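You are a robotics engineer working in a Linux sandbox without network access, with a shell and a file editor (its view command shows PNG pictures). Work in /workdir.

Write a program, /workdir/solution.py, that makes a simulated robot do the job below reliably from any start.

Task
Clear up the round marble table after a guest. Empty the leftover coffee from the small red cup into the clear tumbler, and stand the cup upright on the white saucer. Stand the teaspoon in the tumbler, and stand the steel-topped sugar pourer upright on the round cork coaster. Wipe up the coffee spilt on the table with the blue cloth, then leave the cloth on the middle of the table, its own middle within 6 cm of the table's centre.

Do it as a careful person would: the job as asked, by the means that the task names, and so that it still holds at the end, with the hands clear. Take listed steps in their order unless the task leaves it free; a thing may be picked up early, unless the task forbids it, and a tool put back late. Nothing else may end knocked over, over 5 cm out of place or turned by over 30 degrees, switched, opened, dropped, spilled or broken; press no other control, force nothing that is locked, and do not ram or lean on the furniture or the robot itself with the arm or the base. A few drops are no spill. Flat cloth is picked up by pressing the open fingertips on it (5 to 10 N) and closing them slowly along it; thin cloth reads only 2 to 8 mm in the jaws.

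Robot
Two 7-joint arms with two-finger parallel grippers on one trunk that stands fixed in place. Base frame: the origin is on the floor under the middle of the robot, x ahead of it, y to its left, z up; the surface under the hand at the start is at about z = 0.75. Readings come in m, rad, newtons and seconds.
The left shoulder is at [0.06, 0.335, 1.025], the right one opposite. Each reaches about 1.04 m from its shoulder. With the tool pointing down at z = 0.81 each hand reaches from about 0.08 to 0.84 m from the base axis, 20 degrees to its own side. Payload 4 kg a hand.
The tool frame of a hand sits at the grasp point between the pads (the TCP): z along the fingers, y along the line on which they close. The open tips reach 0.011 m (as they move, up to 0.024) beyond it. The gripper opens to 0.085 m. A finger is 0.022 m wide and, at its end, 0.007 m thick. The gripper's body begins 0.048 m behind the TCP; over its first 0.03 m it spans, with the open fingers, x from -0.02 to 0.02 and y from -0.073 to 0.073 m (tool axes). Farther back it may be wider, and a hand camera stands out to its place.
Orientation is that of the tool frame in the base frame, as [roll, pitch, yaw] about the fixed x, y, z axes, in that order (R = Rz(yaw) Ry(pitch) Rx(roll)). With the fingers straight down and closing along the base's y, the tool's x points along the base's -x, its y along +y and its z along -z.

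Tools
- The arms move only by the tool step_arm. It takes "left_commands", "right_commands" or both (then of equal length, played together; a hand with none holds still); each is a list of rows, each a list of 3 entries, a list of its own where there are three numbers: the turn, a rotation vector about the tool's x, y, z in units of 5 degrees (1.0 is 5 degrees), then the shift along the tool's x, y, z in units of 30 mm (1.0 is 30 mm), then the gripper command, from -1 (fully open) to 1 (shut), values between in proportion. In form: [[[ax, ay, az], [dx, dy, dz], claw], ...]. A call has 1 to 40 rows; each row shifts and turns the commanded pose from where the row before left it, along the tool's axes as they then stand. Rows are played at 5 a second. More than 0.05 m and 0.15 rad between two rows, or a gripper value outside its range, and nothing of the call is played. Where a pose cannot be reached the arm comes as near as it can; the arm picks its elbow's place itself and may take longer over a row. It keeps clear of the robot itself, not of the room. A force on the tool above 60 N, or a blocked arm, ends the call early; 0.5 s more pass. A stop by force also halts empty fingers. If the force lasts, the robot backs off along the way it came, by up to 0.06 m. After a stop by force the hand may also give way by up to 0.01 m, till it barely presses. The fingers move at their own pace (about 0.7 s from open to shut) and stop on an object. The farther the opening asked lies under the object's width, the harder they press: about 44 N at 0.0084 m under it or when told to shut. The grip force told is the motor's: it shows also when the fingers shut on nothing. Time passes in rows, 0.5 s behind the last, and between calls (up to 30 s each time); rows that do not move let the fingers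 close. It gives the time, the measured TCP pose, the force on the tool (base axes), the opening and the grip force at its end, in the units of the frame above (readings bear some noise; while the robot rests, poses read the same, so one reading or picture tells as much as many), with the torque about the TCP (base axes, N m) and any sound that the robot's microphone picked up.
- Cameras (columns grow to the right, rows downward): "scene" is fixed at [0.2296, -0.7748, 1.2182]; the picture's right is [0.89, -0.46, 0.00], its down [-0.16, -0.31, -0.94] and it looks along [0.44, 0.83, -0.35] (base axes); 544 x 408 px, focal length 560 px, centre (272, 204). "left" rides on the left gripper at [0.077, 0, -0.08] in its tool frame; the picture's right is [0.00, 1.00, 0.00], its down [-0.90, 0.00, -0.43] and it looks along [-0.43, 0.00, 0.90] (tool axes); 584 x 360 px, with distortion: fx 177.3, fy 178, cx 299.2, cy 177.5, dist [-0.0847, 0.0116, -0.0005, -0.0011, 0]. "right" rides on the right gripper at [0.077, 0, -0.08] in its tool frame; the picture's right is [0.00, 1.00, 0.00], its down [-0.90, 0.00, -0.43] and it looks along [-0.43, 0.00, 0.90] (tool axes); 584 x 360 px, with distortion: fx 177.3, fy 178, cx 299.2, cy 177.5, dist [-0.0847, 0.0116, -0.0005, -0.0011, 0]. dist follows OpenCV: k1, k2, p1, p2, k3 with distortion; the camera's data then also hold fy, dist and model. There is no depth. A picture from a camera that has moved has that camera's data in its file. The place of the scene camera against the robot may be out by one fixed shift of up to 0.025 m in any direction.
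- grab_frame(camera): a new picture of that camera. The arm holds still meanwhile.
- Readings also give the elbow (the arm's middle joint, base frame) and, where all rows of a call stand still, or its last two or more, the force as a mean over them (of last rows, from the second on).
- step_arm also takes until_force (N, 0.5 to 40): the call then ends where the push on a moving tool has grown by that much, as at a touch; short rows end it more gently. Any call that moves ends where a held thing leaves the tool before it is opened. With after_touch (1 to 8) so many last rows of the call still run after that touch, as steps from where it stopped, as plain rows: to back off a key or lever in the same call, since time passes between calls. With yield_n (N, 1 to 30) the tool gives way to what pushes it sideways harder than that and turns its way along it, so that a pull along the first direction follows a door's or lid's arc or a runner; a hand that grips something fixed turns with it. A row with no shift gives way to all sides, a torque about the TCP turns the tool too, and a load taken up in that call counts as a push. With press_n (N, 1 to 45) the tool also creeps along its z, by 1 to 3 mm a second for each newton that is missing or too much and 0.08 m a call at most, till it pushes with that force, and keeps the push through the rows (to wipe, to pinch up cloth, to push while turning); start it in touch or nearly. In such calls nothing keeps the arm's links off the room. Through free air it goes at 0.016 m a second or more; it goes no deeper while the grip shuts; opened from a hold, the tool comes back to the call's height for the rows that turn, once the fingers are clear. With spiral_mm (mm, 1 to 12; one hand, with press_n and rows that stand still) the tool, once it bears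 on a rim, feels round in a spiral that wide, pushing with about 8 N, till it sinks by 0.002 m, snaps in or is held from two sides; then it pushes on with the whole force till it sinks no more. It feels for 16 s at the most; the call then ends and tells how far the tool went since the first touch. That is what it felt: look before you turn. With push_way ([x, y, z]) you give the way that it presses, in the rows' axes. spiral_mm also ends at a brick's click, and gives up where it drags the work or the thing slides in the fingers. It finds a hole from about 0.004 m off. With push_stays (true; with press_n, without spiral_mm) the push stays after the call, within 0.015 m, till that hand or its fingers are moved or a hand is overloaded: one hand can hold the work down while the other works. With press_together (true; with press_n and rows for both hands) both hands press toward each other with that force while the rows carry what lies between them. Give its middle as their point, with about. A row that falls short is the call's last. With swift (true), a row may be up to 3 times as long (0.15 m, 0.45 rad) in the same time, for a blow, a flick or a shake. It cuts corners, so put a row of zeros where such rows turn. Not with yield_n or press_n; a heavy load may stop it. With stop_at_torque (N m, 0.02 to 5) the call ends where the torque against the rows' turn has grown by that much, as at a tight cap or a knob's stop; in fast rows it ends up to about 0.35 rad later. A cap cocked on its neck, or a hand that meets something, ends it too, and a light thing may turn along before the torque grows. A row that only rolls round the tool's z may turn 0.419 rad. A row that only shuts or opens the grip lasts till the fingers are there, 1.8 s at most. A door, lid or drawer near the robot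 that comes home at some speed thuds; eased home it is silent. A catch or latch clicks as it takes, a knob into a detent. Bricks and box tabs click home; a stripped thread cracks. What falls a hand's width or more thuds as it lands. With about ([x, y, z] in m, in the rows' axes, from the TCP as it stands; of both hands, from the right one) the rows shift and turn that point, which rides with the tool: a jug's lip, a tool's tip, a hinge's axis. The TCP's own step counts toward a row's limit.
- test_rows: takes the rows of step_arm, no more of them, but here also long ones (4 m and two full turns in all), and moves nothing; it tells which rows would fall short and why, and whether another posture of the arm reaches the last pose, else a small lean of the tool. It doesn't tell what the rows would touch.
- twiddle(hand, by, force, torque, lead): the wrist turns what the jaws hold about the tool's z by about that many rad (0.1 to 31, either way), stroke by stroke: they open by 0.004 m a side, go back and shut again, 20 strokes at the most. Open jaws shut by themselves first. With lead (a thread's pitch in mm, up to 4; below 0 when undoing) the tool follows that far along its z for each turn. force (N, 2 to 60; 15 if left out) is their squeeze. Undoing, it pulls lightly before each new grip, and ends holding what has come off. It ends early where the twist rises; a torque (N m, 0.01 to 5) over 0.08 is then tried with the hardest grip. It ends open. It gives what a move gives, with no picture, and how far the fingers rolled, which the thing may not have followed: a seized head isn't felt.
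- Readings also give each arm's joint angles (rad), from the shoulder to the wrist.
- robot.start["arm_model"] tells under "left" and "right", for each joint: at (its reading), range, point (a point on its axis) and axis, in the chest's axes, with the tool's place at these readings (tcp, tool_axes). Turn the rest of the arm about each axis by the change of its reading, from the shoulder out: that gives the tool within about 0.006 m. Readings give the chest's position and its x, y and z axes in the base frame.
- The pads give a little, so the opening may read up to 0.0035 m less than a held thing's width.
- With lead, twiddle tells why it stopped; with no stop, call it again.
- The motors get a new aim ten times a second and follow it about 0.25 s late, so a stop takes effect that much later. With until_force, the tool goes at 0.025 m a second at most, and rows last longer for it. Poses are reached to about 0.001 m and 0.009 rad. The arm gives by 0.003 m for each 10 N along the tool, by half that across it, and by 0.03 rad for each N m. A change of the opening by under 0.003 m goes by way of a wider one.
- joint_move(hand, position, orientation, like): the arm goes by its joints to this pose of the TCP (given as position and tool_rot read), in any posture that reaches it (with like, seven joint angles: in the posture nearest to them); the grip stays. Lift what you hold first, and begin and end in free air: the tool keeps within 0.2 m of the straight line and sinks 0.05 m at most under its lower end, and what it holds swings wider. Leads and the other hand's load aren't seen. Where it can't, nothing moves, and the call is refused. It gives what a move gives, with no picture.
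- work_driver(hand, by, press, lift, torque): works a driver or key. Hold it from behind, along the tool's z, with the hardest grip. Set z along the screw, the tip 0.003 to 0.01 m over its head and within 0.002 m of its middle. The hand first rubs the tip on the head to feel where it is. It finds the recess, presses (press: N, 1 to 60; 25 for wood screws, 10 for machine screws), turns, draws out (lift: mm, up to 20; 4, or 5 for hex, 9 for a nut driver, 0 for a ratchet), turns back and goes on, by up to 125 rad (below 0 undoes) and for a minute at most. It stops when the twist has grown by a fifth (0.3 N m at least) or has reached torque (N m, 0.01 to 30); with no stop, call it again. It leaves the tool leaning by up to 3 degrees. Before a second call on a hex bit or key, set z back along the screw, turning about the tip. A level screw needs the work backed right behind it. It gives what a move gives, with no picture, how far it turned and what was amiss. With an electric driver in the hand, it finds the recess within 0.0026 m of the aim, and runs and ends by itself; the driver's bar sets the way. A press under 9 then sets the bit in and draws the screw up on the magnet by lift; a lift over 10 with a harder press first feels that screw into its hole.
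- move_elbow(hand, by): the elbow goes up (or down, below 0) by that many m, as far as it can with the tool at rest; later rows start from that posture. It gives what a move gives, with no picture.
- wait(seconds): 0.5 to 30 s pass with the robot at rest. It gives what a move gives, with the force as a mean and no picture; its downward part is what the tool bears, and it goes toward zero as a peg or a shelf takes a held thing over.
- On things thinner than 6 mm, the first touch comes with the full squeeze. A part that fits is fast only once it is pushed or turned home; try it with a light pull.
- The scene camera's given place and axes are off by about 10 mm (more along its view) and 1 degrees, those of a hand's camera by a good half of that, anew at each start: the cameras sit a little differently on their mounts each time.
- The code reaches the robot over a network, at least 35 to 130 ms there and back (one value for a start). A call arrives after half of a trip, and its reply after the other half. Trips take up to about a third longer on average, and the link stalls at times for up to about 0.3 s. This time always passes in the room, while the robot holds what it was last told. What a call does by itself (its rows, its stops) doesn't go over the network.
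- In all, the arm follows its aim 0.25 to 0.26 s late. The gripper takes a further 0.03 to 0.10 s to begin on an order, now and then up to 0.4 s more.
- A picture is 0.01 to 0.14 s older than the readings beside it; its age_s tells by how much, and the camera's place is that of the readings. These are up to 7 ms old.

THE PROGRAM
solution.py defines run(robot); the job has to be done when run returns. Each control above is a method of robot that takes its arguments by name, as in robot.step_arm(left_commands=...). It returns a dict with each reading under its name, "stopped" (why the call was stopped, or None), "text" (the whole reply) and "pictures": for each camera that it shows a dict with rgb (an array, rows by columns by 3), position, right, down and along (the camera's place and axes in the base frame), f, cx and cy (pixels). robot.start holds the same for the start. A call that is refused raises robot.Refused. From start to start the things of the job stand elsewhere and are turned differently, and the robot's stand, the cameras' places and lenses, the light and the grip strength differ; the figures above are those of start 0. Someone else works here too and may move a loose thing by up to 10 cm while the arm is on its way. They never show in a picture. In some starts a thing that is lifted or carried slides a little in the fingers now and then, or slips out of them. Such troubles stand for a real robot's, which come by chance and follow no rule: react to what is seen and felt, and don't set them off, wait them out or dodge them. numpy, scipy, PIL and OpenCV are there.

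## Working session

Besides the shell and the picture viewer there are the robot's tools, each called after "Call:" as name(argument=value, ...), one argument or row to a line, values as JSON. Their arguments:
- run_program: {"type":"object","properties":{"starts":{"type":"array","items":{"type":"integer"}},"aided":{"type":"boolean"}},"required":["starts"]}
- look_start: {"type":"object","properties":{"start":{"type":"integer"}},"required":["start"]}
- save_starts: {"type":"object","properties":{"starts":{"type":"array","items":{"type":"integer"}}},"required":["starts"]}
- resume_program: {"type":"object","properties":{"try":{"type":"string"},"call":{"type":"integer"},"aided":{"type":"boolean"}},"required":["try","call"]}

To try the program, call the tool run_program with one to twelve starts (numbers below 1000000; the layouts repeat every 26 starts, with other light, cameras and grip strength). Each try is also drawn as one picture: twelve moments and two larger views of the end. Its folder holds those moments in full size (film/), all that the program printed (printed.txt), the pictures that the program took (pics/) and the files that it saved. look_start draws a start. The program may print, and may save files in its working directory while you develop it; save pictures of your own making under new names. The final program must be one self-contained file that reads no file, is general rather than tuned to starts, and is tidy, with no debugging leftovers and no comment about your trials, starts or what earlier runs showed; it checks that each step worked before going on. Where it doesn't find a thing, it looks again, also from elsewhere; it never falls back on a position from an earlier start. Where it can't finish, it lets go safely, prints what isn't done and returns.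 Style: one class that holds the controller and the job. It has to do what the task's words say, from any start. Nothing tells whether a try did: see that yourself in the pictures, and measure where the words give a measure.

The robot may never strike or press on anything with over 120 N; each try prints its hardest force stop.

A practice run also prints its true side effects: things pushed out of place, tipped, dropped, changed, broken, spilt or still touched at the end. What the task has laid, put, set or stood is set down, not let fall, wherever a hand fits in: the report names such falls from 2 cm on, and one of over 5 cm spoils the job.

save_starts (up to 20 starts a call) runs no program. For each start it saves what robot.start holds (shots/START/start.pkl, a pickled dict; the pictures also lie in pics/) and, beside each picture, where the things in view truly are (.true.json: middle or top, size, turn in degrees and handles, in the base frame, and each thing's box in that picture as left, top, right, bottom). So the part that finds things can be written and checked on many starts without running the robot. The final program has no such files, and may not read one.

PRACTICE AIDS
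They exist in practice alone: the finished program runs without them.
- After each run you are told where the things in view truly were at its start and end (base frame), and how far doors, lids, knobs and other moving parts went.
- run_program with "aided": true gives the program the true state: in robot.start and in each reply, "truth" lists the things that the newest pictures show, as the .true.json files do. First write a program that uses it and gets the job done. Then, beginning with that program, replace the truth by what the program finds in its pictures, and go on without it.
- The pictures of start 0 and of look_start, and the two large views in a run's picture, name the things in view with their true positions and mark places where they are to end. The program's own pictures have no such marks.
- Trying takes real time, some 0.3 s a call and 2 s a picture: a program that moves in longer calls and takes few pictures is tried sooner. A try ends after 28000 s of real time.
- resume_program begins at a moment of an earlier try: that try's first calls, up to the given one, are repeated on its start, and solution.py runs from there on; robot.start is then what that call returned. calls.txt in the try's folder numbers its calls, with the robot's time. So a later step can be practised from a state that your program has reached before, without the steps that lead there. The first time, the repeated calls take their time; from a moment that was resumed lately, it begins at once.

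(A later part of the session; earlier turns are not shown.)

```bash
cd /workdir; sed -n 1,480p dev/clear.py
```

```text
"""Clear up a round cafe table with two arms and their hand cameras."""
from collections import defaultdict
from itertools import chain, islice, product, zip_longest
from types import SimpleNamespace as Record

import cv2
import numpy as np
from scipy.optimize import least_squares
from scipy.spatial import cKDTree
from scipy.spatial.transform import Rotation

SIDE = {'left': 1, 'right': -1}
OTHER = {'left': 'right', 'right': 'left'}
X, Y, Z = np.eye(3)
DEG = np.pi / 180
TABLE_Z = 0.75
TABLE_RADIUS = 0.4
FREE_Z = 1.0             # above this height a hand may swing by its joints
WIDE = 0.085             # the gripper's full opening
EMPTY = 0.0015           # fingers nearer than this hold nothing
CAMERA_AT = np.array([0.077, 0.0, -0.08])
REST_JOINTS = [0.77, -0.89, 0.79, 2.26, 0.42, 1.0, 0.3]
MOUNT_DOUBT = [0.004, 0.004, 0.008] + [0.007] * 3   # likely error of a hand camera's place and axes
EDGE_FLOOR = 0.008       # relative change per pixel below which an edge counts for little
ATTEMPTS = 7
SAME_PLACE = 0.013       # sightings nearer than this agree
SHOVE = 0.125            # how far from its last place a thing is looked for first
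CELL = 0.003             # grid step for patches of cloth and coffee
FEW_DROPS = 25           # a patch of coffee with fewer grid points than this is no spill

# Outlines as rounded boxes: half length, half width, corner radius, height.
OUTLINES = {
    'tissue box': (0.055, 0.108, 0.012, 0.092),
    'tumbler': (0, 0, 0.04, 0.092),
    'cup': (0, 0, 0.05, 0.056),
    'pourer': (0, 0, 0.034, 0.135),
    'cloth': (0.085, 0.07, 0.01, 0.02),
    'coaster': (0, 0, 0.05, 0.006),
    'saucer': (0, 0, 0.075, 0.02),
    'spoon': (0.056, 0, 0.014, 0.014),
    'standing spoon': (0.03, 0, 0.012, 0.128),
}
TALL = ['tissue box', 'tumbler', 'cup', 'pourer']
FLAT = ['cloth', 'coaster', 'saucer', 'spoon']
# Carried things as spheres in their own frames: x, y, z, radius.
LOADS = {
    'cup': [(0, 0, 0.03, 0.034), (0.04, 0, 0.034, 0.016)],
    'pourer': [(0, 0, 0.028, 0.036), (0, 0, 0.07, 0.033), (0, 0, 0.11, 0.028)],
    'spoon': [(0.054, 0, 0.006, 0.015), (0.015, 0, 0.01, 0.008), (-0.062, 0, 0.003, 0.008)],
    'cloth': [(x, y, 0.0, 0.02) for x in (-0.06, -0.02, 0.02, 0.06) for y in (-0.02, 0.02)],
}
SEAT_HEIGHT = 0.006
# How far from the planned height a load may touch down before its base is doubted; loads may sag in the fingers.
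CONTACT_SLACK = {'saucer': 0.011, 'tumbler': 0.008, 'coaster': 0.04}
TOPS = {'cup': 'cup rim', 'pourer': 'pourer cap'}     # what the hand camera sees of a load
GRIP_HEIGHT = {'cup': 0.035, 'pourer': 0.093}
GRIP_TILTS = {'cup': (18, 29, 40, 54), 'pourer': (29, 40, 54)}     # degrees from straight down
GRIP_WIDTHS = {'cup': (0.052, 0.066), 'pourer': (0.05, 0.067), 'spoon': (EMPTY, 0.014), 'cloth': (EMPTY, 0.05)}
CUP_RIM = (0.03, 0.056)          # radius, height
TUMBLER_RIM = (0.04, 0.092)
TUMBLER_FLOOR = 0.009
SPOON_GRIP = -0.024              # along the spoon from its middle toward the bowl
SPOON_TIP = np.array([0.07, 0.0, 0.008])
SPOON_OPENING = 0.028
CLOTH_HANG = 0.06
CLOTH_RELEASE = 0.06
WIPE_HEIGHT = 0.04
# Tracks of the cloth about the middle of a rub: a long one and a short one for tight places.
RUBS = np.array([[(0, 100, 0), (0, -45, 0), (15, 45, 0), (7, -45, 0), (-15, 45, 0), (-15, -45, 0)],
                 [(0, 20, 0), (0, -20, 0), (6, 20, 0), (6, -20, 0), (-6, 20, 0), (-6, -20, 0)]]) / 1000
CLOTH_LEANS = np.array([(0, 0, 0), (0, -18, 0), (0, 18, 0), (-14, 0, 0), (14, 0, 0)]) * DEG
# The cup's tilt in degrees, and its lip's height over the tumbler's rim.
POUR_ARC = [(0, 0.096), (18, 0.084), (36, 0.065), (60, 0.04), (84, 0.032), (108, 0.03)]


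def turn(vector):
    """Rotation matrices for rotation vectors."""
    return Rotation.from_rotvec(vector).as_matrix()


def ramp(values, low, high):
    """Zero at `low`, one at `high`, and level beyond both."""
    return np.clip((values - low) / (high - low), 0, 1)


def heading(azimuth):
    """Level unit vectors for azimuths."""
    return np.stack([np.cos(azimuth), np.sin(azimuth), np.zeros_like(azimuth)], -1)


def azimuth_of(vector):
    return np.arctan2(vector[1], vector[0])


def wrapped(angle):
    return (angle + np.pi) % (2 * np.pi) - np.pi


def leaning(azimuth, tilt):
    """Tool axes with the fingers tilted from straight down toward an azimuth, camera on top."""
    return turn(azimuth * Z) @ turn(-tilt * Y) @ np.diag([1.0, -1.0, -1.0])


def pose(position, axes, about=(0, 0, 0)):
    """The 4x4 pose with these axes whose own point `about` lies at `position`."""
    result = np.eye(4)
    result[:3, :3] = axes
    result[:3, 3] = position - axes @ about
    return result


def placed(frame, points):
    """Points given in a frame, in the axes that the frame stands in."""
    return points @ frame[:3, :3].T + frame[:3, 3]


def shifted(frame, by):
    return pose(frame[:3, 3] + by, frame[:3, :3])


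def backed(frame, distance):
    """A tool pose drawn back along its fingers."""
    return shifted(frame, -distance * frame[:3, 2])


def raised(frame, height):
    """A pose lifted straight up to at least this height."""
    return shifted(frame, max(height - frame[2, 3], 0) * Z)


def vantage(frame, point):
    """A tool pose moved level until its camera sees a point just ahead of the fingers."""
    camera = placed(frame, CAMERA_AT)
    sight = frame[:3, :3] @ turn(-8 * DEG * Y) @ Z
    return shifted(frame, point - camera - sight * (point[2] - camera[2]) / sight[2])


def gap(first, second):
    """Shift and rotation vector from one pose, or stack of poses, to another."""
    rotation = second[..., :3, :3] @ np.swapaxes(first[..., :3, :3], -1, -2)
    return second[..., :3, 3] - first[..., :3, 3], Rotation.from_matrix(rotation).as_rotvec()


def apart(first, second):
    """The level distance between two poses."""
    return np.linalg.norm(first[:2, 3] - second[:2, 3])


def advanced(frame, shift, spin):
    """A pose, or stack of poses, shifted and turned in base axes."""
    result = frame.copy()
    result[..., :3, 3] += shift
    result[..., :3, :3] = turn(spin) @ frame[..., :3, :3]
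    return result


def fingertip_reach(opening):
    return 0.024 - 0.013 * ((opening - 0.012) / 0.073) ** 2


def hand_spheres(opening):
    """The gripper and its camera as spheres in tool axes; the four finger ends come first."""
    half, tip = opening / 2, fingertip_reach(opening)
    joint = np.array([half + 0.019, tip - 0.051])
    knuckle = np.array([0.049 + 0.08 * opening, -0.064 - 0.27 * opening])
    finger = [(half + 0.002, tip - 0.009, 0.012), (half + 0.005, tip - 0.03, 0.014), (*joint, 0.015),
              (*(joint + knuckle) / 2, 0.015), (*knuckle, 0.015)]
    spheres = [(0, side * y, z, radius) for y, z, radius in finger for side in (1, -1)]
    spheres += [(0, 0, -0.095, 0.04), (0, 0, -0.135, 0.045), (0, 0, -0.18, 0.047),
                (0.082, 0, -0.092, 0.03), (-0.033, 0, -0.092, 0.03),
                (0.05, 0.022, -0.15, 0.034), (0.05, -0.022, -0.15, 0.034)]
    return np.array(spheres)


def camera_shade(opening):
    """Spheres in tool axes that cover what the hand camera sees of its own gripper."""
    half, tip = opening / 2, fingertip_reach(opening)
    finger = [(0.004, half + 0.003, tip - 0.006, 0.011), (0.004, half + 0.004, tip - 0.017, 0.011),
              (0.004, half + 0.006, tip - 0.03, 0.012), (0.005, half + 0.017, tip - 0.044, 0.017),
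              (0.008, 0.6 * half + 0.012, tip - 0.06, 0.014), (0.005, 0.6 * half + 0.032, tip - 0.066, 0.021),
              (0.005, 0.052, -0.075, 0.025), (0.008, 0.014, -0.073, 0.028)]
    return np.array([(x, side * y, z, radius) for x, y, z, radius in finger for side in (1, -1)])


def box_distances(points, boxes):
    """Distances from points to upright rounded boxes (x, y, yaw, half length, half width, radius, top)."""
    x, y, yaw, length, width, radius, top = boxes.astype(np.float32).T
    points = points.astype(np.float32)[..., None]
    dx, dy = points[..., 0, :] - x, points[..., 1, :] - y
    along = np.maximum(np.abs(dx * np.cos(yaw) + dy * np.sin(yaw)) - length, 0)
    across = np.maximum(np.abs(dy * np.cos(yaw) - dx * np.sin(yaw)) - width, 0)
    beside = np.maximum(np.sqrt(along ** 2 + across ** 2) - radius, 0)
    return np.sqrt(beside ** 2 + np.maximum(points[..., 2, :] - top, 0) ** 2)


def arm_chain(model, chest):
    """An arm's joint axes and limits in the base frame."""
    axes = np.array(model['axis'])
    axes /= np.linalg.norm(axes, axis=1, keepdims=True)
    skew = np.array([np.cross(np.eye(3), axis) for axis in axes])
    tool_axes = Rotation.from_matrix(np.array(model['tool_axes']).T).as_matrix()
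    low, high = np.array(model['range']).T
    return Record(at=np.array(model['at']), low=low, high=high, points=np.array(model['point']) + chest,
                  axes=axes, skew=skew, skew2=skew @ skew, tool=pose(np.array(model['tcp']) + chest, tool_axes))


def joint_margins(arm, joints):
    """How far each joint is from its limits; the elbow is to stay a little bent."""
    return np.minimum(joints - arm.low - 0.2 * np.eye(7)[3], arm.high - joints)


def forward(arm, joints):
    """Tool poses, joint places and joint axes for a stack of postures."""
    count = len(joints)
    rotation, offset = np.tile(np.eye(3), (count, 1, 1)), np.zeros((count, 3))
    points, axes = np.empty((2, count, 7, 3))
    for j, angle in enumerate((joints - arm.at).T[..., None, None]):
        points[:, j], axes[:, j] = rotation @ arm.points[j] + offset, rotation @ arm.axes[j]
        rotation = rotation @ (np.eye(3) + np.sin(angle) * arm.skew[j] + (1 - np.cos(angle)) * arm.skew2[j])
        offset = points[:, j] - rotation @ arm.points[j]
    tools = np.tile(np.eye(4), (count, 1, 1))
    tools[:, :3] = rotation @ arm.tool[:3]
    tools[:, :3, 3] += offset
    return tools, points, axes


def inverse(arm, joints, goals, rounds):
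    """Postures drawn toward goal poses by least joint motion, and how far they still were from them."""
    for _ in range(rounds):
        tools, points, axes = forward(arm, joints)
        shift, spin = gap(tools, goals)
        error = np.concatenate([shift, 0.3 * spin], 1)
        columns = np.concatenate([np.cross(axes, tools[:, None, :3, 3] - points), 0.3 * axes], 2)
        normal = columns.transpose(0, 2, 1) @ columns + 1e-4 * np.eye(6)
        step = (columns @ np.linalg.solve(normal, error[..., None]))[..., 0]
        joints = joints + step / np.maximum(np.abs(step).max(1, keepdims=True) / 0.5, 1)
    return joints, np.linalg.norm(error, axis=1)


def stage_of(options, opening, load=None, takes=None, ignore=()):
    """One part of an errand: `options` yields the legs that a route may go on by, each with its cost."""
    return Record(options=options, opening=opening, load=load, takes=takes, ignore=ignore)


def rubbed(points, track, axes):
    """How surely the cloth wipes each point, from zero to one, on a track and held square to these level axes."""
    local, limits = points @ axes, track[1:] @ axes
    beyond = np.maximum(limits.min(0) - local, local - limits.max(0))
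    return ramp(beyond[:, 0], 0.07, 0.02) * ramp(beyond[:, 1], 0.025, 0.005)


def in_turns(routes):
    """Routes reordered so that each first leg has its turn before any has another."""
    families = defaultdict(list)
    for route in routes:
        families[id(route.legs[0])].append(route)
    return [route for route in chain(*zip_longest(*families.values())) if route]


def mounted(picture, mount):
    """A camera's place and axes (as rows) after a correction of its mount: shift and turn in its own axes."""
    axes = np.array([picture['right'], picture['down'], picture['along']])
    return picture['position'] + mount[:3] @ axes, turn(mount[3:]) @ axes


def project(view, points):
    """Pixel places of points in the base frame."""
    local = (points - view.position).astype(np.float32) @ view.axes.T.astype(np.float32)
    depth = np.maximum(local[..., 2], 0.01)
    x, y = local[..., 0] / depth, local[..., 1] / depth
    lens = view.picture
    k1, k2, p1, p2, k3 = map(float, lens['dist'])
    r2 = x * x + y * y
    stretch = 1 + r2 * (k1 + r2 * (k2 + r2 * k3))
    columns = (x * stretch + 2 * p1 * x * y + p2 * (r2 + 2 * x * x)) * lens['f'] + lens['cx']
    rows = (y * stretch + p1 * (r2 + 2 * y * y) + 2 * p2 * x * y) * lens['fy'] + lens['cy']
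    return np.stack([columns, rows], -1).clip(-9e3, 9e3)


def pixel_rays(picture, pixels):
    """Unit rays in the camera's axes through pixel places."""
    matrix = np.array([[picture['f'], 0, picture['cx']], [0, picture['fy'], picture['cy']], [0, 0, 1]])
    flat = cv2.undistortPointsIter(pixels.reshape(-1, 1, 2).astype(float), matrix, np.asarray(picture['dist'], float),
                                   None, None, (cv2.TERM_CRITERIA_COUNT, 20, 0)).reshape(pixels.shape)
    rays = np.concatenate([flat, np.ones_like(flat[..., :1])], -1)
    return rays / np.linalg.norm(rays, axis=-1, keepdims=True)


def nearness(view, points):
    """The weight that a view deserves at these points: one close by, less far off."""
    return np.minimum(0.36 / np.linalg.norm(points - view.position, axis=-1), 1) ** 2


def sample(image, pixels):
    """An image's values at a two-dimensional array of pixel places, and zero outside it."""
    return cv2.remap(image, pixels.astype(np.float32), None, cv2.INTER_LINEAR)


def blurred(image, sigma):
    return cv2.GaussianBlur(image, (0, 0), sigma)


def level_grid(middle, reach, step):
    """A square array of points on a level plane."""
    offsets = np.arange(-round(reach / step), round(reach / step) + 1) * step
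    return middle + offsets[:, None, None] * X + offsets[None, :, None] * Y


def outline(name, frame):
    """Points round the foot and the top of the box that bounds a thing."""
    length, width, radius, height = OUTLINES[name]
    ring = arc(radius + 0.005, 0, 22)
    ring += np.sign(ring) * [length, width, 0]
    return placed(frame, np.vstack([ring, ring + height * Z]))


def silhouette(view, points):
    """A map of the pixels that a convex body with these corners covers."""
    corners = cv2.convexHull(project(view, points).round().astype(np.int32))
    return cv2.fillConvexPoly(np.zeros_like(view.clear), corners, 1)


def coverage(views, points):
    """How well the views together show a row of points, from zero to one."""
    weights = sum(sample(view.clear, project(view, points[None])) * nearness(view, points) for view in views)
    return np.minimum(weights / 0.7, 1).mean()


def patch_sizes(views, material, grid):
    """For each point of a level grid, how many points the patch of a material has that it lies in."""
    total, count = 0, 0
    for view in views:
        pixels = project(view, grid)
        weights = sample(view.clear, pixels) * nearness(view, grid)
        total, count = total + weights * sample(view.maps[material], pixels), count + weights
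    found = blurred(total / np.maximum(count, 0.3), 0.8) > 0.45
    count, labels = cv2.connectedComponents(cv2.dilate(np.uint8(found), np.ones((7, 7))))
    return found * np.bincount(labels[found], minlength=count)[labels]


def rim_pixels(view, centre, reach):
    """Where the bright table top ends along spokes from its centre: rays, and metres per pixel there."""
    radii = TABLE_RADIUS + np.arange(-reach - 0.012, reach + 0.012, 0.001)
    pixels = project(view, centre + arc(1, 0, 240)[1:, None] * radii[:, None])
    pale = sample(view.rgb.min(2), pixels)
    fall = -np.gradient(cv2.GaussianBlur(pale, (0, 0), 2.0, sigmaY=0.01), axis=1)
    peaks = fall[:, 12:-12].argmax(1) + 12
    spokes, window = np.arange(len(peaks))[:, None], peaks[:, None] + np.arange(-12, 13)
    weights = np.maximum(fall[spokes, window] - 0.4 * fall[spokes, peaks[:, None]], 0) + 1e-9
    found = (pixels[spokes, window] * weights[..., None]).sum(1) / weights.sum(1, keepdims=True)
    inner, outer = pale[spokes, window][:, :5].mean(1), pale[spokes, window][:, -5:].mean(1)
    good = (inner > 1.6 * outer) & (inner > 0.5 * np.median(pale[:, 0][pale[:, 0] > 0]))
    good &= sample(view.clear, pixels)[spokes, window].min(1) > 0.9
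    scale = 0.024 / np.linalg.norm(pixels[spokes, window][:, 0] - pixels[spokes, window][:, -1], axis=1).clip(1)
    return pixel_rays(view.picture, found)[good], scale[good]


def edge_map(rgb):
    """For each pixel the doubled direction across the edge through it, as a vector no longer than one."""
    tone = blurred(np.log(rgb + 20), 0.7)
    gx, gy = (cv2.Sobel(tone, cv2.CV_32F, dx, 1 - dx, scale=1 / 8) for dx in (1, 0))
    xx, yy, xy = (blurred(term.mean(2), 0.8) for term in (gx * gx, gy * gy, gx * gy))
    return np.dstack([xx - yy, 2 * xy]) / (xx + yy + EDGE_FLOOR ** 2)[..., None]


def colour_maps(rgb, white):
    """How far each pixel looks like each material, with the marble taken as white."""
    red, green, blue = np.log((blurred(rgb, 0.7) + 4) / (white + 4)).transpose(2, 0, 1)
    warm, yellow = red - green, green - blue
    surround = cv2.medianBlur(rgb[..., 1].astype(np.uint8), 61).astype(np.float32)
    lit = ramp(green, -2.2, -1.7)
    return {
        'red': ramp(warm - 0.6 * yellow, 0.1, 0.3) * lit,
        'cork': ramp(warm, 0.1, 0.18) * ramp(warm, 0.5, 0.4) * ramp(yellow, 0.18, 0.3) * ramp(yellow, 0.9, 0.7),
        'amber': ramp(yellow, 0.6, 0.9) * ramp(warm, 0.15, 0.25),
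        'blue': ramp(yellow, -0.1, -0.2) * ramp(warm, 0, -0.05) * lit,
        'coffee': ramp(yellow, 0.25, 0.4) * ramp(warm, 0.04, 0.1),
        'stain': ramp(yellow, 0.05, 0.25) * ramp(warm, 0, 0.03),
        'plain': ramp(np.hypot(warm, 0.6 * yellow), 0.16, 0.08) * ramp(green, -0.9, -0.5),
        'dark': ramp(np.log((surround + 4) / (blurred(rgb[..., 1], 0.7) + 4)), 0.12, 0.4),
        'black': ramp(rgb[..., 1] / white[1], 0.045, 0.025),
    }


def arc(radius, height, count, span=360):
    """Points on a level circle, or on the part of it about the x axis."""
    return radius * heading(np.linspace(-span / 2, span / 2, count + 1) * DEG) + height * Z


def line(first, last, count):
    return np.linspace(first, last, count + 1)


def both_sides(points):
    return [points, points * [1, -1, 1]]


def pattern(lines, patches, least, facing=False, turning=False, origin=(0, 0, 0)):
    """What a thing looks like: lines that show as edges, and patches of (material, weight, points).

    The x axis of a `facing` pattern points at the camera; a `turning` one is tried at all azimuths.
    A score under `least` is too little for a find in a new place.
    """
    pieces = np.concatenate([np.stack([points[:-1], points[1:]], 1) for points in lines])
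    return Record(pieces=pieces - origin, patches=[(name, weight, points - origin) for name, weight, points in patches],
                  least=least, facing=facing, turning=turning, origin=np.array(origin))


PATTERNS = {
    'cup': pattern(
        [arc(0.0285, 0.056, 24)],
        [('red', 0.4, arc(0.0295, 0.054, 16)), ('red', 0.2, arc(0.029, 0.042, 6, 120)),
         ('red', -0.4, arc(0.021, 0.056, 12))],
        0.8, facing=True),
    'cup rim': pattern(
        [arc(0.0305, 0.056, 24)],
        [('red', 0.4, arc(0.0305, 0.055, 16)), ('red', -0.4, arc(0.025, 0.056, 12))],
        0.8),
    'cup handle': pattern(
        both_sides(line((0.034, 0.005, 0.044), (0.05, 0.005, 0.042), 3)),
        [('red', 2, line((0.036, 0, 0.044), (0.051, 0, 0.041), 5)),
         ('red', -1, np.concatenate(both_sides(line((0.04, 0.012, 0.044), (0.052, 0.012, 0.042), 2))))],
        1.25, turning=True),
    'tumbler': pattern(
        [arc(0.0395, 0.092, 32), arc(0.034, 0.004, 6, 150),
         *both_sides(line((0.003, 0.035, 0.015), (0.003, 0.039, 0.075), 3))],
        [('dark', 0.4, arc(0.0395, 0.092, 24)), ('dark', -0.3, arc(0.047, 0.092, 16))],
        0.83, facing=True),
    'saucer': pattern(
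        [arc(0.0735, 0.021, 40), arc(0.032, 0.008, 14)],
        [('plain', 0.2, arc(0.055, 0.014, 16)), ('dark', -0.5, arc(0.045, 0.011, 16))],
        0.7),
    'coaster': pattern(
        [arc(0.051, 0.005, 32)],
        [('cork', 0.8, arc(0.044, 0.006, 20)), ('cork', -0.5, arc(0.058, 0.004, 20)),
         ('amber', -0.6, arc(0.03, 0.006, 8))],
        0.95),
    'pourer': pattern(
        [arc(0.028, 0.125, 14, 220) * [-1, 1, 1], arc(0.028, 0.116, 10, 160), arc(0.028, 0.086, 6, 130),
         arc(0.035, 0.002, 8, 150), *both_sides(line((0.005, 0.034, 0.015), (0.005, 0.032, 0.075), 3))],
        [('plain', -0.4, arc(0.017, 0.131, 10)),
         ('plain', 0.4, np.vstack([arc(0.033, z, 3, 90) for z in (0.02, 0.05)])),
         ('cork', -0.3, arc(0.017, 0.131, 10)), ('blue', -0.2, arc(0.017, 0.131, 10))],
        0.78, facing=True),
    'pourer cap': pattern(
        [arc(0.029, 0.119, 32)],
        [('plain', -0.4, arc(0.017, 0.131, 10))],
        0.6),
    'spoon': pattern(
        [*both_sides(line((-0.068, 0.004, 0.003), (0.014, 0.002, 0.011), 8)),
         arc(1, 0, 9, 300) * [0.023, 0.014, 1] + [0.047, 0, 0.009]],
        [('dark', 0.5, arc(0.007, 0.006, 5, 300) + 0.047 * X),
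         ('dark', 0.5, line((-0.066, 0, 0.003), (0.014, 0, 0.011), 9)),
         ('plain', 0.3, np.concatenate(both_sides(line((-0.065, 0.014, 0), (0.01, 0.014, 0), 4)))),
         ('dark', -0.5, np.concatenate(both_sides(line((-0.065, 0.012, 0), (0.01, 0.012, 0), 4))))],
        1.47, turning=True, origin=(0.047, 0, 0)),
    'standing spoon': pattern(
        both_sides(line((-0.018, 0.002, 0.056), (0.028, 0.0035, 0.122), 8)),
        [('dark', 0.1, line((-0.004, 0, 0.076), (0.028, 0, 0.122), 8))],
        0.65, turning=True, origin=(-0.03, 0, 0)),
    'tissue box': pattern(
        [*both_sides(line((-0.05, 0.115, 0.09), (0.05, 0.115, 0.09), 4)),
         *(line((x, -0.1, 0.09), (x, 0.1, 0.09), 8) for x in (-0.061, 0.061))],
        [('amber', 0.3, arc(0.04, 0.09, 7, 315)),
         ('amber', 1, np.array([(x, y, 0.09) for x in (-0.05, 0.05) for y in (-0.1, -0.05, 0, 0.05, 0.1)])),
         ('amber', -0.5, np.array([(x, y, 0.09) for x in (-0.075, 0, 0.075) for y in (-0.13, 0.13)]))],
        1.0, turning=True),
}


def likeness(views, look, spots, yaws):
    """How well a pattern fits the pictures at each of the spots, turned by each of the yaws."""
    totals, counts = np.zeros((2, 1 + len(look.patches), len(spots)))
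    points = np.concatenate([look.pieces.reshape(-1, 3), *(points for _, _, points in look.patches)]).astype(np.float32)
    splits = np.cumsum([2 * len(look.pieces), *(len(points) for _, _, points in look.patches)])[:-1]
    for view in views:
        offsets = view.position - spots
        axes = turn((np.arctan2(offsets[:, 1], offsets[:, 0]) if look.facing else yaws)[:, None] * Z).astype(np.float32)
        ends, *patches = np.split(project(view, points @ axes.transpose(0, 2, 1) + spots[:, None]), splits, 1)
        middles, (dx, dy) = (ends[:, ::2] + ends[:, 1::2]) / 2, (ends[:, 1::2] - ends[:, ::2]).transpose(2, 0, 1)
```

```bash
cd /workdir; sed -n 480,960p dev/clear.py
```

```text
        middles, (dx, dy) = (ends[:, ::2] + ends[:, 1::2]) / 2, (ends[:, 1::2] - ends[:, ::2]).transpose(2, 0, 1)
        edges = sample(view.edges, middles)
        along = (edges[..., 0] * (dy * dy - dx * dx) - edges[..., 1] * 2 * dx * dy) / (dx * dx + dy * dy + 0.5)
        values = [along] + [factor * sample(view.maps[name], pixels)
                            for (name, factor, _), pixels in zip(look.patches, patches)]
        weight = nearness(view, spots)
        for k, (value, pixels) in enumerate(zip(values, [middles, *patches])):
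            clear = sample(view.clear, pixels)
            totals[k] += weight * (value * clear).mean(1)
            counts[k] += weight * clear.mean(1)
    return totals / np.maximum(counts, 0.7)


def best_fit(views, look, spots):
    """The pose, starting from one of the spots, at which a pattern fits best, and its score against the least."""
    def best(spots, yaws, count):
        scores = np.concatenate([likeness(views, look, spots[k:k + 1000], yaws[k:k + 1000]).sum(0)
                                 for k in range(0, len(spots), 1000)])
        order = np.argsort(-scores)[:count]
        return spots[order], yaws[order], scores[order]

    def spread(spots, yaws, shifts, turns):
        shape = (len(spots), len(shifts), len(turns))
        return (np.broadcast_to(spots[:, None, None] + shifts[:, None], (*shape, 3)).reshape(-1, 3),
                np.broadcast_to(yaws[:, None, None] + turns, shape).reshape(-1))

    fixed, yaws = len(spots) == 1, np.zeros(len(spots))
    if look.turning:
        spots = spots[np.argsort(-likeness(views, look, spots, yaws)[1])[:400]]
        spots, yaws = spread(spots, yaws[:400], np.zeros((1, 3)), np.arange(0, 360, 6) * DEG)
    for count, step in ((40, 0.002), (4, 0.0007)):
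        spots, yaws, _ = best(spots, yaws, count)
        shifts = level_grid(np.zeros(3), 0 if fixed else 2 * step, step).reshape(-1, 3)
        spots, yaws = spread(spots, yaws, shifts, np.arange(-2, 3) * 12 * step if look.turning else np.zeros(1))
    (spot,), (yaw,), (score,) = best(spots, yaws, 1)
    return pose(spot, turn(yaw * Z), look.origin), score / look.least


class TableClearer:
    """Looks at the table, plans each errand for a whole arm, and does the job step by step."""

    def __init__(self, robot):
        self.robot = robot
        self.state = robot.start
        chest = np.array(robot.start['chest position'])
        self.arms = {hand: arm_chain(robot.start['arm_model'][hand], chest) for hand in SIDE}
        self.openings = dict.fromkeys(SIDE, WIDE)
        self.mounts = {hand: np.zeros(6) for hand in SIDE}
        self.resting = set()
        self.hand = 'right'
        self.load = None        # name of the thing in the working hand
        self.hold = None        # its pose in the tool frame
        self.centre = None
        self.things = {}        # name: pose of the middle of its foot
        self.spill = []         # points of the table that bear coffee
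        self.poured = False
        self.splashed = False   # whether the cup has slipped since the last look over the table
        self.doubt = None       # name of a thing to be looked for before going on
        self.alarms = {}        # where things were thought to be when a check of them failed

    # ---------------------------------------------------------------- moving

    def tool(self, hand=None):
        hand = hand or self.hand
        axes = Rotation.from_euler('xyz', self.state[f'{hand}_tool_rot']).as_matrix()
        return pose(np.array(self.state[f'{hand}_position']), axes)

    def joints(self, hand):
        return np.array(self.state[f'{hand}_joint angles'])

    def width(self):
        return self.state[f'{self.hand}_gripper_width']

    def play(self, steps, **options):
        """Play rows of (turn, shift, opening) and tell why they stopped, if they did."""
        rows = [[(spin / (5 * DEG)).tolist(), (shift / 0.03).tolist(), 1 - 2 * opening / WIDE]
                for spin, shift, opening in steps]
        for first in range(0, len(rows), 40):
            self.state = self.robot.step_arm(**{f'{self.hand}_commands': rows[first:first + 40]}, **options)
            if self.state['stopped']:
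                break
        return self.state['stopped']

    def travel(self, goals, pace=0.04, eased=False, **options):
        """Go straight from pose to pose, by `pace` metres a row at most."""
        steps, last = [], self.tool()
        for goal in goals:
            origin = last
            shift, spin = gap(origin, goal)
            rows = max(np.linalg.norm(shift) / pace, np.linalg.norm(spin) / min(5 * pace, 0.14))
            shares = np.linspace(0, 1, int(1.5 * rows + 2 if eased else rows + 1) + 1)[1:]
            for share in shares ** 2 * (3 - 2 * shares) if eased else shares:
                frame = advanced(origin, share * shift, share * spin)
                step, twist = gap(last, frame)
                steps.append((twist @ last[:3, :3], step @ last[:3, :3], self.openings[self.hand]))
                last = frame
        return self.play(steps, **options)

    def move(self, goals, **options):
        """Travel through free air and make sure of having arrived, with the load if there is one."""
        stopped = self.travel(goals, **options)
        self.check_load()
        shift, spin = gap(self.tool(), goals[-1])
        if stopped or np.linalg.norm(shift) > 0.012 or np.linalg.norm(spin) > 0.1:
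            raise RuntimeError(f'the {self.hand} hand fell short ({stopped or "out of reach"})')

    def touch(self, goal, force):
        """Creep toward a pose and tell whether the tool met something on the way."""
        stopped = self.travel([goal], pace=0.004, until_force=force)
        self.check_load()
        return bool(stopped)

    def set_fingers(self, opening, rows=1, **options):
        widths = np.linspace(self.openings[self.hand], opening, rows + 1)[1:]
        self.openings[self.hand] = opening
        self.play([(np.zeros(3), np.zeros(3), float(width)) for width in widths], **options)

    def swing(self, goal, like):
        """Go by the joints to a pose high above the table; where that is refused, first go part of the way straight."""
        if self.tool()[2, 3] < FREE_Z - 0.01:
            self.travel([raised(self.tool(), FREE_Z)])
        for _ in range(4):
            try:
                self.state = self.robot.joint_move(
                    hand=self.hand, position=goal[:3, 3].tolist(), like=[float(angle) for angle in like],
                    orientation=Rotation.from_matrix(goal[:3, :3]).as_euler('xyz').tolist())
                return
            except self.robot.Refused:
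                shift, spin = gap(self.tool(), goal)
                self.travel([raised(advanced(self.tool(), 0.35 * shift, 0.35 * spin), FREE_Z + 0.05)])
        raise RuntimeError(f'the {self.hand} arm finds no way to swing')

    def rest(self, hand):
        """Draw a hand back beside its shoulder."""
        if hand not in self.resting:
            working, self.hand = self.hand, hand
            self.swing(pose([0.3, 0.42 * SIDE[hand], 1.05], leaning(-25 * DEG * SIDE[hand], 35 * DEG)), REST_JOINTS)
            self.resting.add(hand)
            self.hand = working

    def use(self, hand):
        self.rest(OTHER[hand])
        self.resting.discard(hand)
        self.hand = hand

    def hold_of(self, name, tool):
        """The pose in the tool frame that a thing has once it is gripped from a tool pose."""
        if name == 'cloth':
            return pose(CLOTH_HANG * Z, leaning(0, 0))
        hold = np.linalg.inv(tool) @ self.things[name]
        if name in TALL:
            hold[1, 3] = 0      # the fingers centre a round thing
        return hold

    def check_load(self):
        """Notice when the fingers have shut on nothing, and note where the load was last."""
        if self.load and self.width() < EMPTY:
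            name, self.load = self.load, None
            self.splashed |= name == 'cup'
            self.things[name] = pose([*(self.tool() @ self.hold)[:2, 3], TABLE_Z], self.things[name][:3, :3])
            raise self.trouble(name, 'is not in the fingers')

    def trouble(self, name, words):
        """An error after which a thing has to be looked for."""
        self.doubt = name
        return RuntimeError(f'the {name} {words}')

    # -------------------------------------------------------------- planning

    def boxes(self, names):
        """Things as rounded boxes."""
        return np.array([(*self.things[name][:2, 3], azimuth_of(self.things[name][:, 0]), *OUTLINES[name][:3],
                          self.things[name][2, 3] + OUTLINES[name][3]) for name in names]).reshape(-1, 7)

    def obstacles(self, hand, ignore):
        """The wall behind the table, the robot's own parts and the things, as rounded boxes."""
        side = SIDE[hand]
        boxes = [(self.centre[0] + TABLE_RADIUS + 0.5, 0, 0, 0.5, 2, 0, 3),
                 (0.1, -0.42 * side, 0, 0.18, 0.06, 0.07, 1.5),
                 (0.06, 0.335 * side, 0, 0, 0, 0.07, 1.09), (-0.05, 0, 0, 0.05, 0.1, 0.05, 2)]
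        return np.vstack([boxes, self.boxes(name for name in self.things if name not in ignore)])

    def clearances(self, hand, joints, stage, holds):
        """For each posture, the room left to each obstacle and, last, to the table top."""
        tools, points, _ = forward(self.arms[hand], joints)
        own = hand_spheres(stage.opening)
        elbow, wrist = points[:, 3:4], points[:, 5:6]
        links = np.concatenate([elbow + (wrist - elbow) * np.linspace(0, 1, 5)[:, None],
                                (wrist + points[:, 6:7]) / 2], 1)
        centres = np.concatenate([own[:, :3] @ tools[:, :3, :3].transpose(0, 2, 1) + tools[:, None, :3, 3], links], 1)
        radii = np.concatenate([own[:, 3], np.full(6, 0.055)])
        above_table = (centres[:, 6:, 2] - radii[6:]).min(1) - TABLE_Z
        if stage.load:
            load, frames = np.array(LOADS[stage.load]), tools @ holds
            carried = load[:, :3] @ frames[:, :3, :3].transpose(0, 2, 1) + frames[:, None, :3, 3]
            centres, radii = np.concatenate([centres, carried], 1), np.concatenate([radii, load[:, 3]])
        boxes = self.obstacles(hand, (stage.load, *stage.ignore))
        return np.column_stack([(box_distances(centres, boxes) - radii[:, None]).min(1), above_table])

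    def rate(self, hand, routes, stage):
        """Follow the routes' newest legs with the arm's model; add what they cost and where they end."""
        arm = self.arms[hand]
        joints = np.array([route.joints for route in routes])
        holds = np.array([route.hold for route in routes])
        frames = np.array([[route.pose, *route.legs[-1]] for route in routes])
        effort, miss, jerk = np.zeros((3, len(routes)))
        margin, room = np.inf, np.inf
        # An errand is begun only with some reserve; a route may leave a tight spot if it gets no tighter.
        least_margin = np.minimum(joint_margins(arm, joints) - 0.01, 0.0 if self.load else 0.05)
        least_room = np.minimum(self.clearances(hand, joints, stage, holds) - 0.002, 0.0 if self.load else 0.003)
        for origin, goal in zip(frames.swapaxes(0, 1), frames.swapaxes(0, 1)[1:]):
            shift, spin = gap(origin, goal)
            count = int(max(np.linalg.norm(shift, axis=1).max() / 0.03, np.linalg.norm(spin, axis=1).max() / 0.2)) + 1
            for share in np.arange(1, count + 1) / count:
                before = joints
                joints, error = inverse(arm, joints, advanced(origin, share * shift, share * spin), 2)
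                change = np.abs(joints - before).max(1)
                asked = (np.linalg.norm(spin, axis=1) + np.linalg.norm(shift, axis=1) / 0.2) / count
                effort, miss, jerk = effort + change, np.maximum(miss, error), np.maximum(jerk, change / (asked + 0.02))
                margin = np.minimum(margin, joint_margins(arm, joints))
                room = np.minimum(room, self.clearances(hand, joints, stage, holds))
        costs = (0.25 * effort + np.maximum(jerk - 1.5, 0) + 0.04 * (joints[:, ::2] ** 2).sum(1)
                 + 4 * (np.maximum(1 - margin / 0.35, 0) ** 2).sum(1)
                 + 6 * (np.maximum(1 - room / 0.035, 0) ** 2).sum(1))
        costs[(miss > 0.012) | (margin < least_margin).any(1) | (room < least_room).any(1)] = np.inf
        for route, cost, end in zip(routes, costs, joints):
            route.cost, route.joints, route.pose = route.cost + cost, end, route.legs[-1][-1]

    def entries(self, hand, routes, stage):
        """Versions of the routes that begin with a swing to above their first pose, in various postures."""
        arm = self.arms[hand]
        seeds = [[reach + 0.5 * swivel, 0.5, swivel, 1.5, *wrist]
                 for reach, swivel in ((0, 0), (0.3, 0.6), (-0.9, 1.2), (0.6, -0.7))
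                 for wrist in ((0, 1, 0), (1.5, -1, -1.5), (-1.5, -1, 1.5))]
        goals = np.array([raised(route.legs[-1][0], FREE_Z) for route in routes]).repeat(len(seeds), 0)
        joints, error = inverse(arm, np.tile(seeds, (len(routes), 1)), goals, 25)
        joints = wrapped(joints)
        elbows = forward(arm, joints)[1][:, 3]
        usable = (error < 0.001) & (joint_margins(arm, joints).min(1) > 0.1) & (elbows[:, 2] > FREE_Z)
        usable &= self.clearances(hand, joints, stage, None).min(1) > 0.01
        result = []
        for k in np.flatnonzero(usable):
            route = routes[k // len(seeds)]
            cost = route.cost + 1.0 + 0.1 * np.abs(joints[k] - self.joints(hand)).max()
            result.append(Record(**{**vars(route), 'entry': (goals[k], joints[k]), 'pose': goals[k],
                                    'joints': joints[k], 'cost': cost}))
        return result

    def search(self, hand, stages, thorough):
        """Beam search for the cheapest way through the stages, one leg for each."""
        routes = [Record(hand=hand, entry=None, pose=self.tool(hand), joints=self.joints(hand),
                         hold=self.hold if self.load else np.eye(4), legs=[], cost=0)]
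        beam = 120 if thorough else 40
        for stage in stages:
            routes = list(islice((Record(**{**vars(route), 'legs': route.legs + [leg], 'cost': route.cost + cost})
                                  for route in routes for leg, cost in stage.options(route)), 65 * beam))
            if stage is stages[0] and routes and not self.load:
                routes += self.entries(hand, routes, stage)
            if routes:
                self.rate(hand, routes, stage)
            routes = sorted((route for route in routes if route.cost < np.inf), key=lambda route: route.cost)
            routes = (in_turns(routes) if thorough else routes)[:beam]
            for route in routes if stage.takes else ():
                route.hold = self.hold_of(stage.takes, route.pose)
        return routes[0] if routes else None

    def plan(self, stages, preferred=None):
        """The best route for the loaded hand, or else for the preferred one if it has any."""
        for thorough, hand in product((False, True), [self.hand] if self.load else [preferred, OTHER[preferred]]):
            route = self.search(hand, stages, thorough)
            if route:
                return route
        raise RuntimeError('there is no clear way for the arm')

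    def begin(self, route):
        self.use(route.hand)
        if route.entry:
            self.swing(*route.entry)

    # ---------------------------------------------------------------- seeing

    def view_of(self, hand, picture):
        """A picture with its camera, and a map of the pixels that the hand and its load leave clear."""
        view = Record(hand=hand, picture=picture, rgb=picture['rgb'].astype(np.float32))
        view.position, view.axes = mounted(picture, self.mounts[hand])
        rows, columns = view.rgb.shape[:2]
        grid = np.stack(np.meshgrid(np.arange(0.5, columns, 2), np.arange(0.5, rows, 2)), -1)
        rays = pixel_rays(picture, grid) @ view.axes
        spheres = camera_shade(self.state[f'{hand}_gripper_width'])
        if self.load:
            load = np.array(LOADS[self.load]) * [1, 1, 1, 1.2]
            load[:, :3] = placed(self.hold, load[:, :3])
            spheres = np.vstack([spheres, load])
        centres = placed(self.tool(hand), spheres[:, :3]) - view.position
        along = rays @ centres.T
        shaded = ((along > 0) & ((centres ** 2).sum(1) - along ** 2 < spheres[:, 3] ** 2)).any(-1)
        view.clear = cv2.resize(np.float32(~shaded), (columns, rows))
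        return view

    def read(self, view):
        """Add the edge and colour maps to a view."""
        pixels = project(view, level_grid(self.centre, 0.7 * TABLE_RADIUS, 0.01))
        colours = sample(view.rgb, pixels)[sample(view.clear, pixels) > 0.9]
        marble = colours[colours[:, 0] > 0.7 * np.percentile(colours[:, 0], 80)]
        view.edges, view.maps = edge_map(view.rgb), colour_maps(view.rgb, np.median(marble, 0))
        return view

    def find_table(self, views):
        """Roughly place the table: a disc that is brighter just inside its rim than just outside."""
        centres = level_grid(np.array([0.65, 0, TABLE_Z]), 0.3, 0.01).reshape(-1, 1, 3)
        score = 0
        for view in views:
            pale = np.log(blurred(view.rgb.min(2), 1.5) + 5)
            inner, outer = (project(view, centres + arc(TABLE_RADIUS + step, 0, 48)) for step in (-0.015, 0.015))
            step = (sample(pale, inner) - sample(pale, outer)).clip(-0.5, 0.8)
            score += (step * sample(view.clear, inner) * sample(view.clear, outer)).sum(1)
        self.centre = centres[score.argmax(), 0]

    def calibrate(self, views):
        """Fit the table's centre and the cameras' mounts to the table's rim in all the pictures."""
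        def misfit(values):
            mounts = dict(zip(SIDE, values[2:].reshape(2, 6)))
            errors = [values[2:] / (2 * MOUNT_DOUBT)]
            for view, (rays, scale) in zip(views, rims):
                position, axes = mounted(view.picture, mounts[view.hand])
                rays = rays @ axes
                spots = position[:2] + rays[:, :2] * (TABLE_Z - position[2]) / rays[:, 2:]
                pixels = (np.linalg.norm(spots - values[:2], axis=1) - TABLE_RADIUS) / scale - 0.2
                errors.append(np.sign(pixels) * np.sqrt(np.log1p((pixels / slack) ** 2)))
            return np.concatenate(errors)

        values = np.concatenate([self.centre[:2], *self.mounts.values()])
        for reach, slack in ((0.03, 4), (0.012, 1), (0.006, 0.5)):
            rims = [rim_pixels(view, self.centre, reach) for view in views]
            values = least_squares(misfit, values, x_scale=0.01, max_nfev=30).x
            self.centre = np.array([*values[:2], TABLE_Z])
            self.mounts = dict(zip(SIDE, values[2:].reshape(2, 6)))
            for view in views:
                view.position, view.axes = mounted(view.picture, self.mounts[view.hand])

    def look(self):
        reply = self.robot.grab_frame(camera=self.hand)
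        return self.read(self.view_of(self.hand, reply['pictures'][self.hand]))

    def hand_for(self, point):
        return 'left' if point[1] > self.centre[1] else 'right'

    def look_at(self, point, azimuth, hand):
        """Go high over the table and look at a point, facing about this way."""
        route = self.plan([self.viewing(point, azimuth)], hand)
        self.begin(route)
        self.move(route.legs[0], **self.gait())
        return self.look()

    def look_round(self, point):
        """Three views of a point; a loaded hand turns less for them, and comes back."""
        if not self.load:
            return [self.look_at(point, azimuth * DEG, self.hand_for(point)) for azimuth in (-55, 0, 55)]
        home = raised(self.tool(), FREE_Z)
        views = [self.look_at(point, azimuth_of(home[:, 0]) + swivel * DEG, self.hand) for swivel in (0, -20, 20)]
        self.move([home], **self.gait())
        return views

    def scan(self, swivel=0):
        """Views of the whole table, three from each hand."""
        return [self.look_at(self.centre + [ahead, side * aside, 0], side * (azimuth + swivel) * DEG, hand)
                for hand, side in SIDE.items()
                for ahead, aside, azimuth in ((-0.1, 0.19, -90), (0.06, 0.2, 0), (-0.2, 0.15, 0))]

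    def unblocked(self, views, name=None):
        """The views cut down to the table top, less the pixels in which other things may cover this one."""
        result = []
        for view in views:
            clear = view.clear * silhouette(view, self.centre + arc(TABLE_RADIUS - 0.008, 0, 90))
            for other, frame in self.things.items():
                if other not in (name, self.load):
                    clear *= 1 - silhouette(view, outline(other, frame))
            result.append(Record(**{**vars(view), 'clear': clear}))
        return result

    def spots(self, name, reach):
        """Free places on the table to try a thing at: close-set about its last one, and out to some reach."""
        spots = level_grid(self.centre, TABLE_RADIUS, 0.005).reshape(-1, 3)
        spots = spots[np.linalg.norm(spots - self.centre, axis=1) < TABLE_RADIUS - 0.015]
        others = [other for other in self.things if other in TALL and other not in (name, self.load)]
        if name in TALL and others:
            spots = spots[box_distances(spots, self.boxes(others)).min(1) > 0]
        if name not in self.things:
            return spots
        last = placed(self.things[name], PATTERNS[name].origin)
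        distances = np.linalg.norm(spots - last, axis=1)
        close = level_grid(last, 0.012, 0.002).reshape(-1, 3)
        return np.vstack([spots[(distances > 0.02) & (distances < reach)], close])

    def fit_cloth(self, views):
        grid = level_grid(self.centre + 0.008 * Z, TABLE_RADIUS, CELL)
        sizes = patch_sizes(views, 'blue', grid)
        if sizes.max() * CELL ** 2 < 0.004:
            return None
        middle, (length, width), degrees = cv2.minAreaRect(grid[sizes == sizes.max(), :2].astype(np.float32))
        yaw = (degrees + 90 * (width > length)) * DEG
        last = azimuth_of(self.things.get('cloth', np.eye(4))[:, 0])
        return pose(np.array([*middle, TABLE_Z]), turn((last + wrapped(2 * (yaw - last)) / 2) * Z))

    def fit(self, name, views, reach):
        """The pose at which the views show a thing within some reach of its last place, or None."""
        if name in FLAT:
            views = self.unblocked(views, name)
        if name == 'cloth':
            return self.fit_cloth(views)
        looks = [name, 'pourer cap'] if name == 'pourer' and not reach else [name]
        fits = [best_fit(views, PATTERNS[look], self.spots(name, reach)) for look in looks]
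        frame, merit = max(fits, key=lambda fit: fit[1])
        expected = name in self.things and apart(frame, self.things[name]) < SAME_PLACE
        if merit < (0.75 if expected else 1):
            return None
        if name == 'cup':
            turned, merit = best_fit(views, PATTERNS['cup handle'], frame[None, :3, 3])
            if merit > 1 or not expected:
                return turned
        return pose(frame[:3, 3], self.things[name][:3, :3]) if expected and not PATTERNS[name].turning else frame

    def loose(self):
        """The things that should be found standing or lying on their own, the tall ones first."""
        return [name for name in TALL + FLAT
                if name != self.load and not (name == 'spoon' and 'standing spoon' in self.things)]

    def shown(self, name, views):
        """Whether the views have all of a thing's last place in them."""
        return name in self.things and coverage(views, outline(name, self.things[name])) > 0.9

    def spoon_stands(self, views):
        """Look for the spoon's handle rising out of the tumbler, and note it if it is there."""
        frame, merit = best_fit(views, PATTERNS['standing spoon'], self.things['tumbler'][None, :3, 3])
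        last = self.things.get('spoon')
        expected = last is not None and apart(frame, last) < 0.05 and frame[:, 0] @ last[:, 0] < -0.9
        if merit < (0.6 if expected else 1):
            return False
        self.things['standing spoon'] = frame
        self.things.pop('spoon', None)
        return True

    def locate(self, views, wanted):
        """Find the wanted things anywhere and the others near their places; return the wanted ones not found."""
        missing = []
        for name in self.loose():
            if name in wanted or self.shown(name, views):
                frame = self.fit(name, views, SHOVE)
                if frame is None and name in wanted and name in self.things:
                    frame = self.fit(name, views, np.inf)
                if frame is not None:
                    self.things[name] = frame
                elif name in wanted:
                    missing.append(name)
        return missing

    def seek(self, name):
        """Look for a thing from several sides, first about its last place and then all over the table."""
        def shows(views):
            found = not self.locate(views, [name])
            return found or (name == 'spoon' and 'tumbler' in self.things and self.spoon_stands(views))

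        if name in self.things and shows(self.look_round(self.things[name][:3, 3])):
            return
        if self.load or not shows(self.scan(30)):
            self.things.pop(name, None)
            raise RuntimeError(f'the {name} is not to be seen')

    def sighting(self, name, view):
        """A thing's pose if a close view shows it about where it should be, or else None."""
        frame = self.fit(name, [view], 0)
        return frame if frame is not None and apart(frame, self.things[name]) < 2 * SAME_PLACE else None

    def insist(self, name, holds, words):
        """Stop when a check of a thing fails, unless a search since the same alarm found it unmoved."""
        earlier = self.alarms.get((name, words))
        if not holds and (earlier is None or apart(earlier, self.things[name]) > SAME_PLACE):
            self.alarms[name, words] = self.things[name]
            raise self.trouble(name, words)

    def follow_load(self, frames, view):
```

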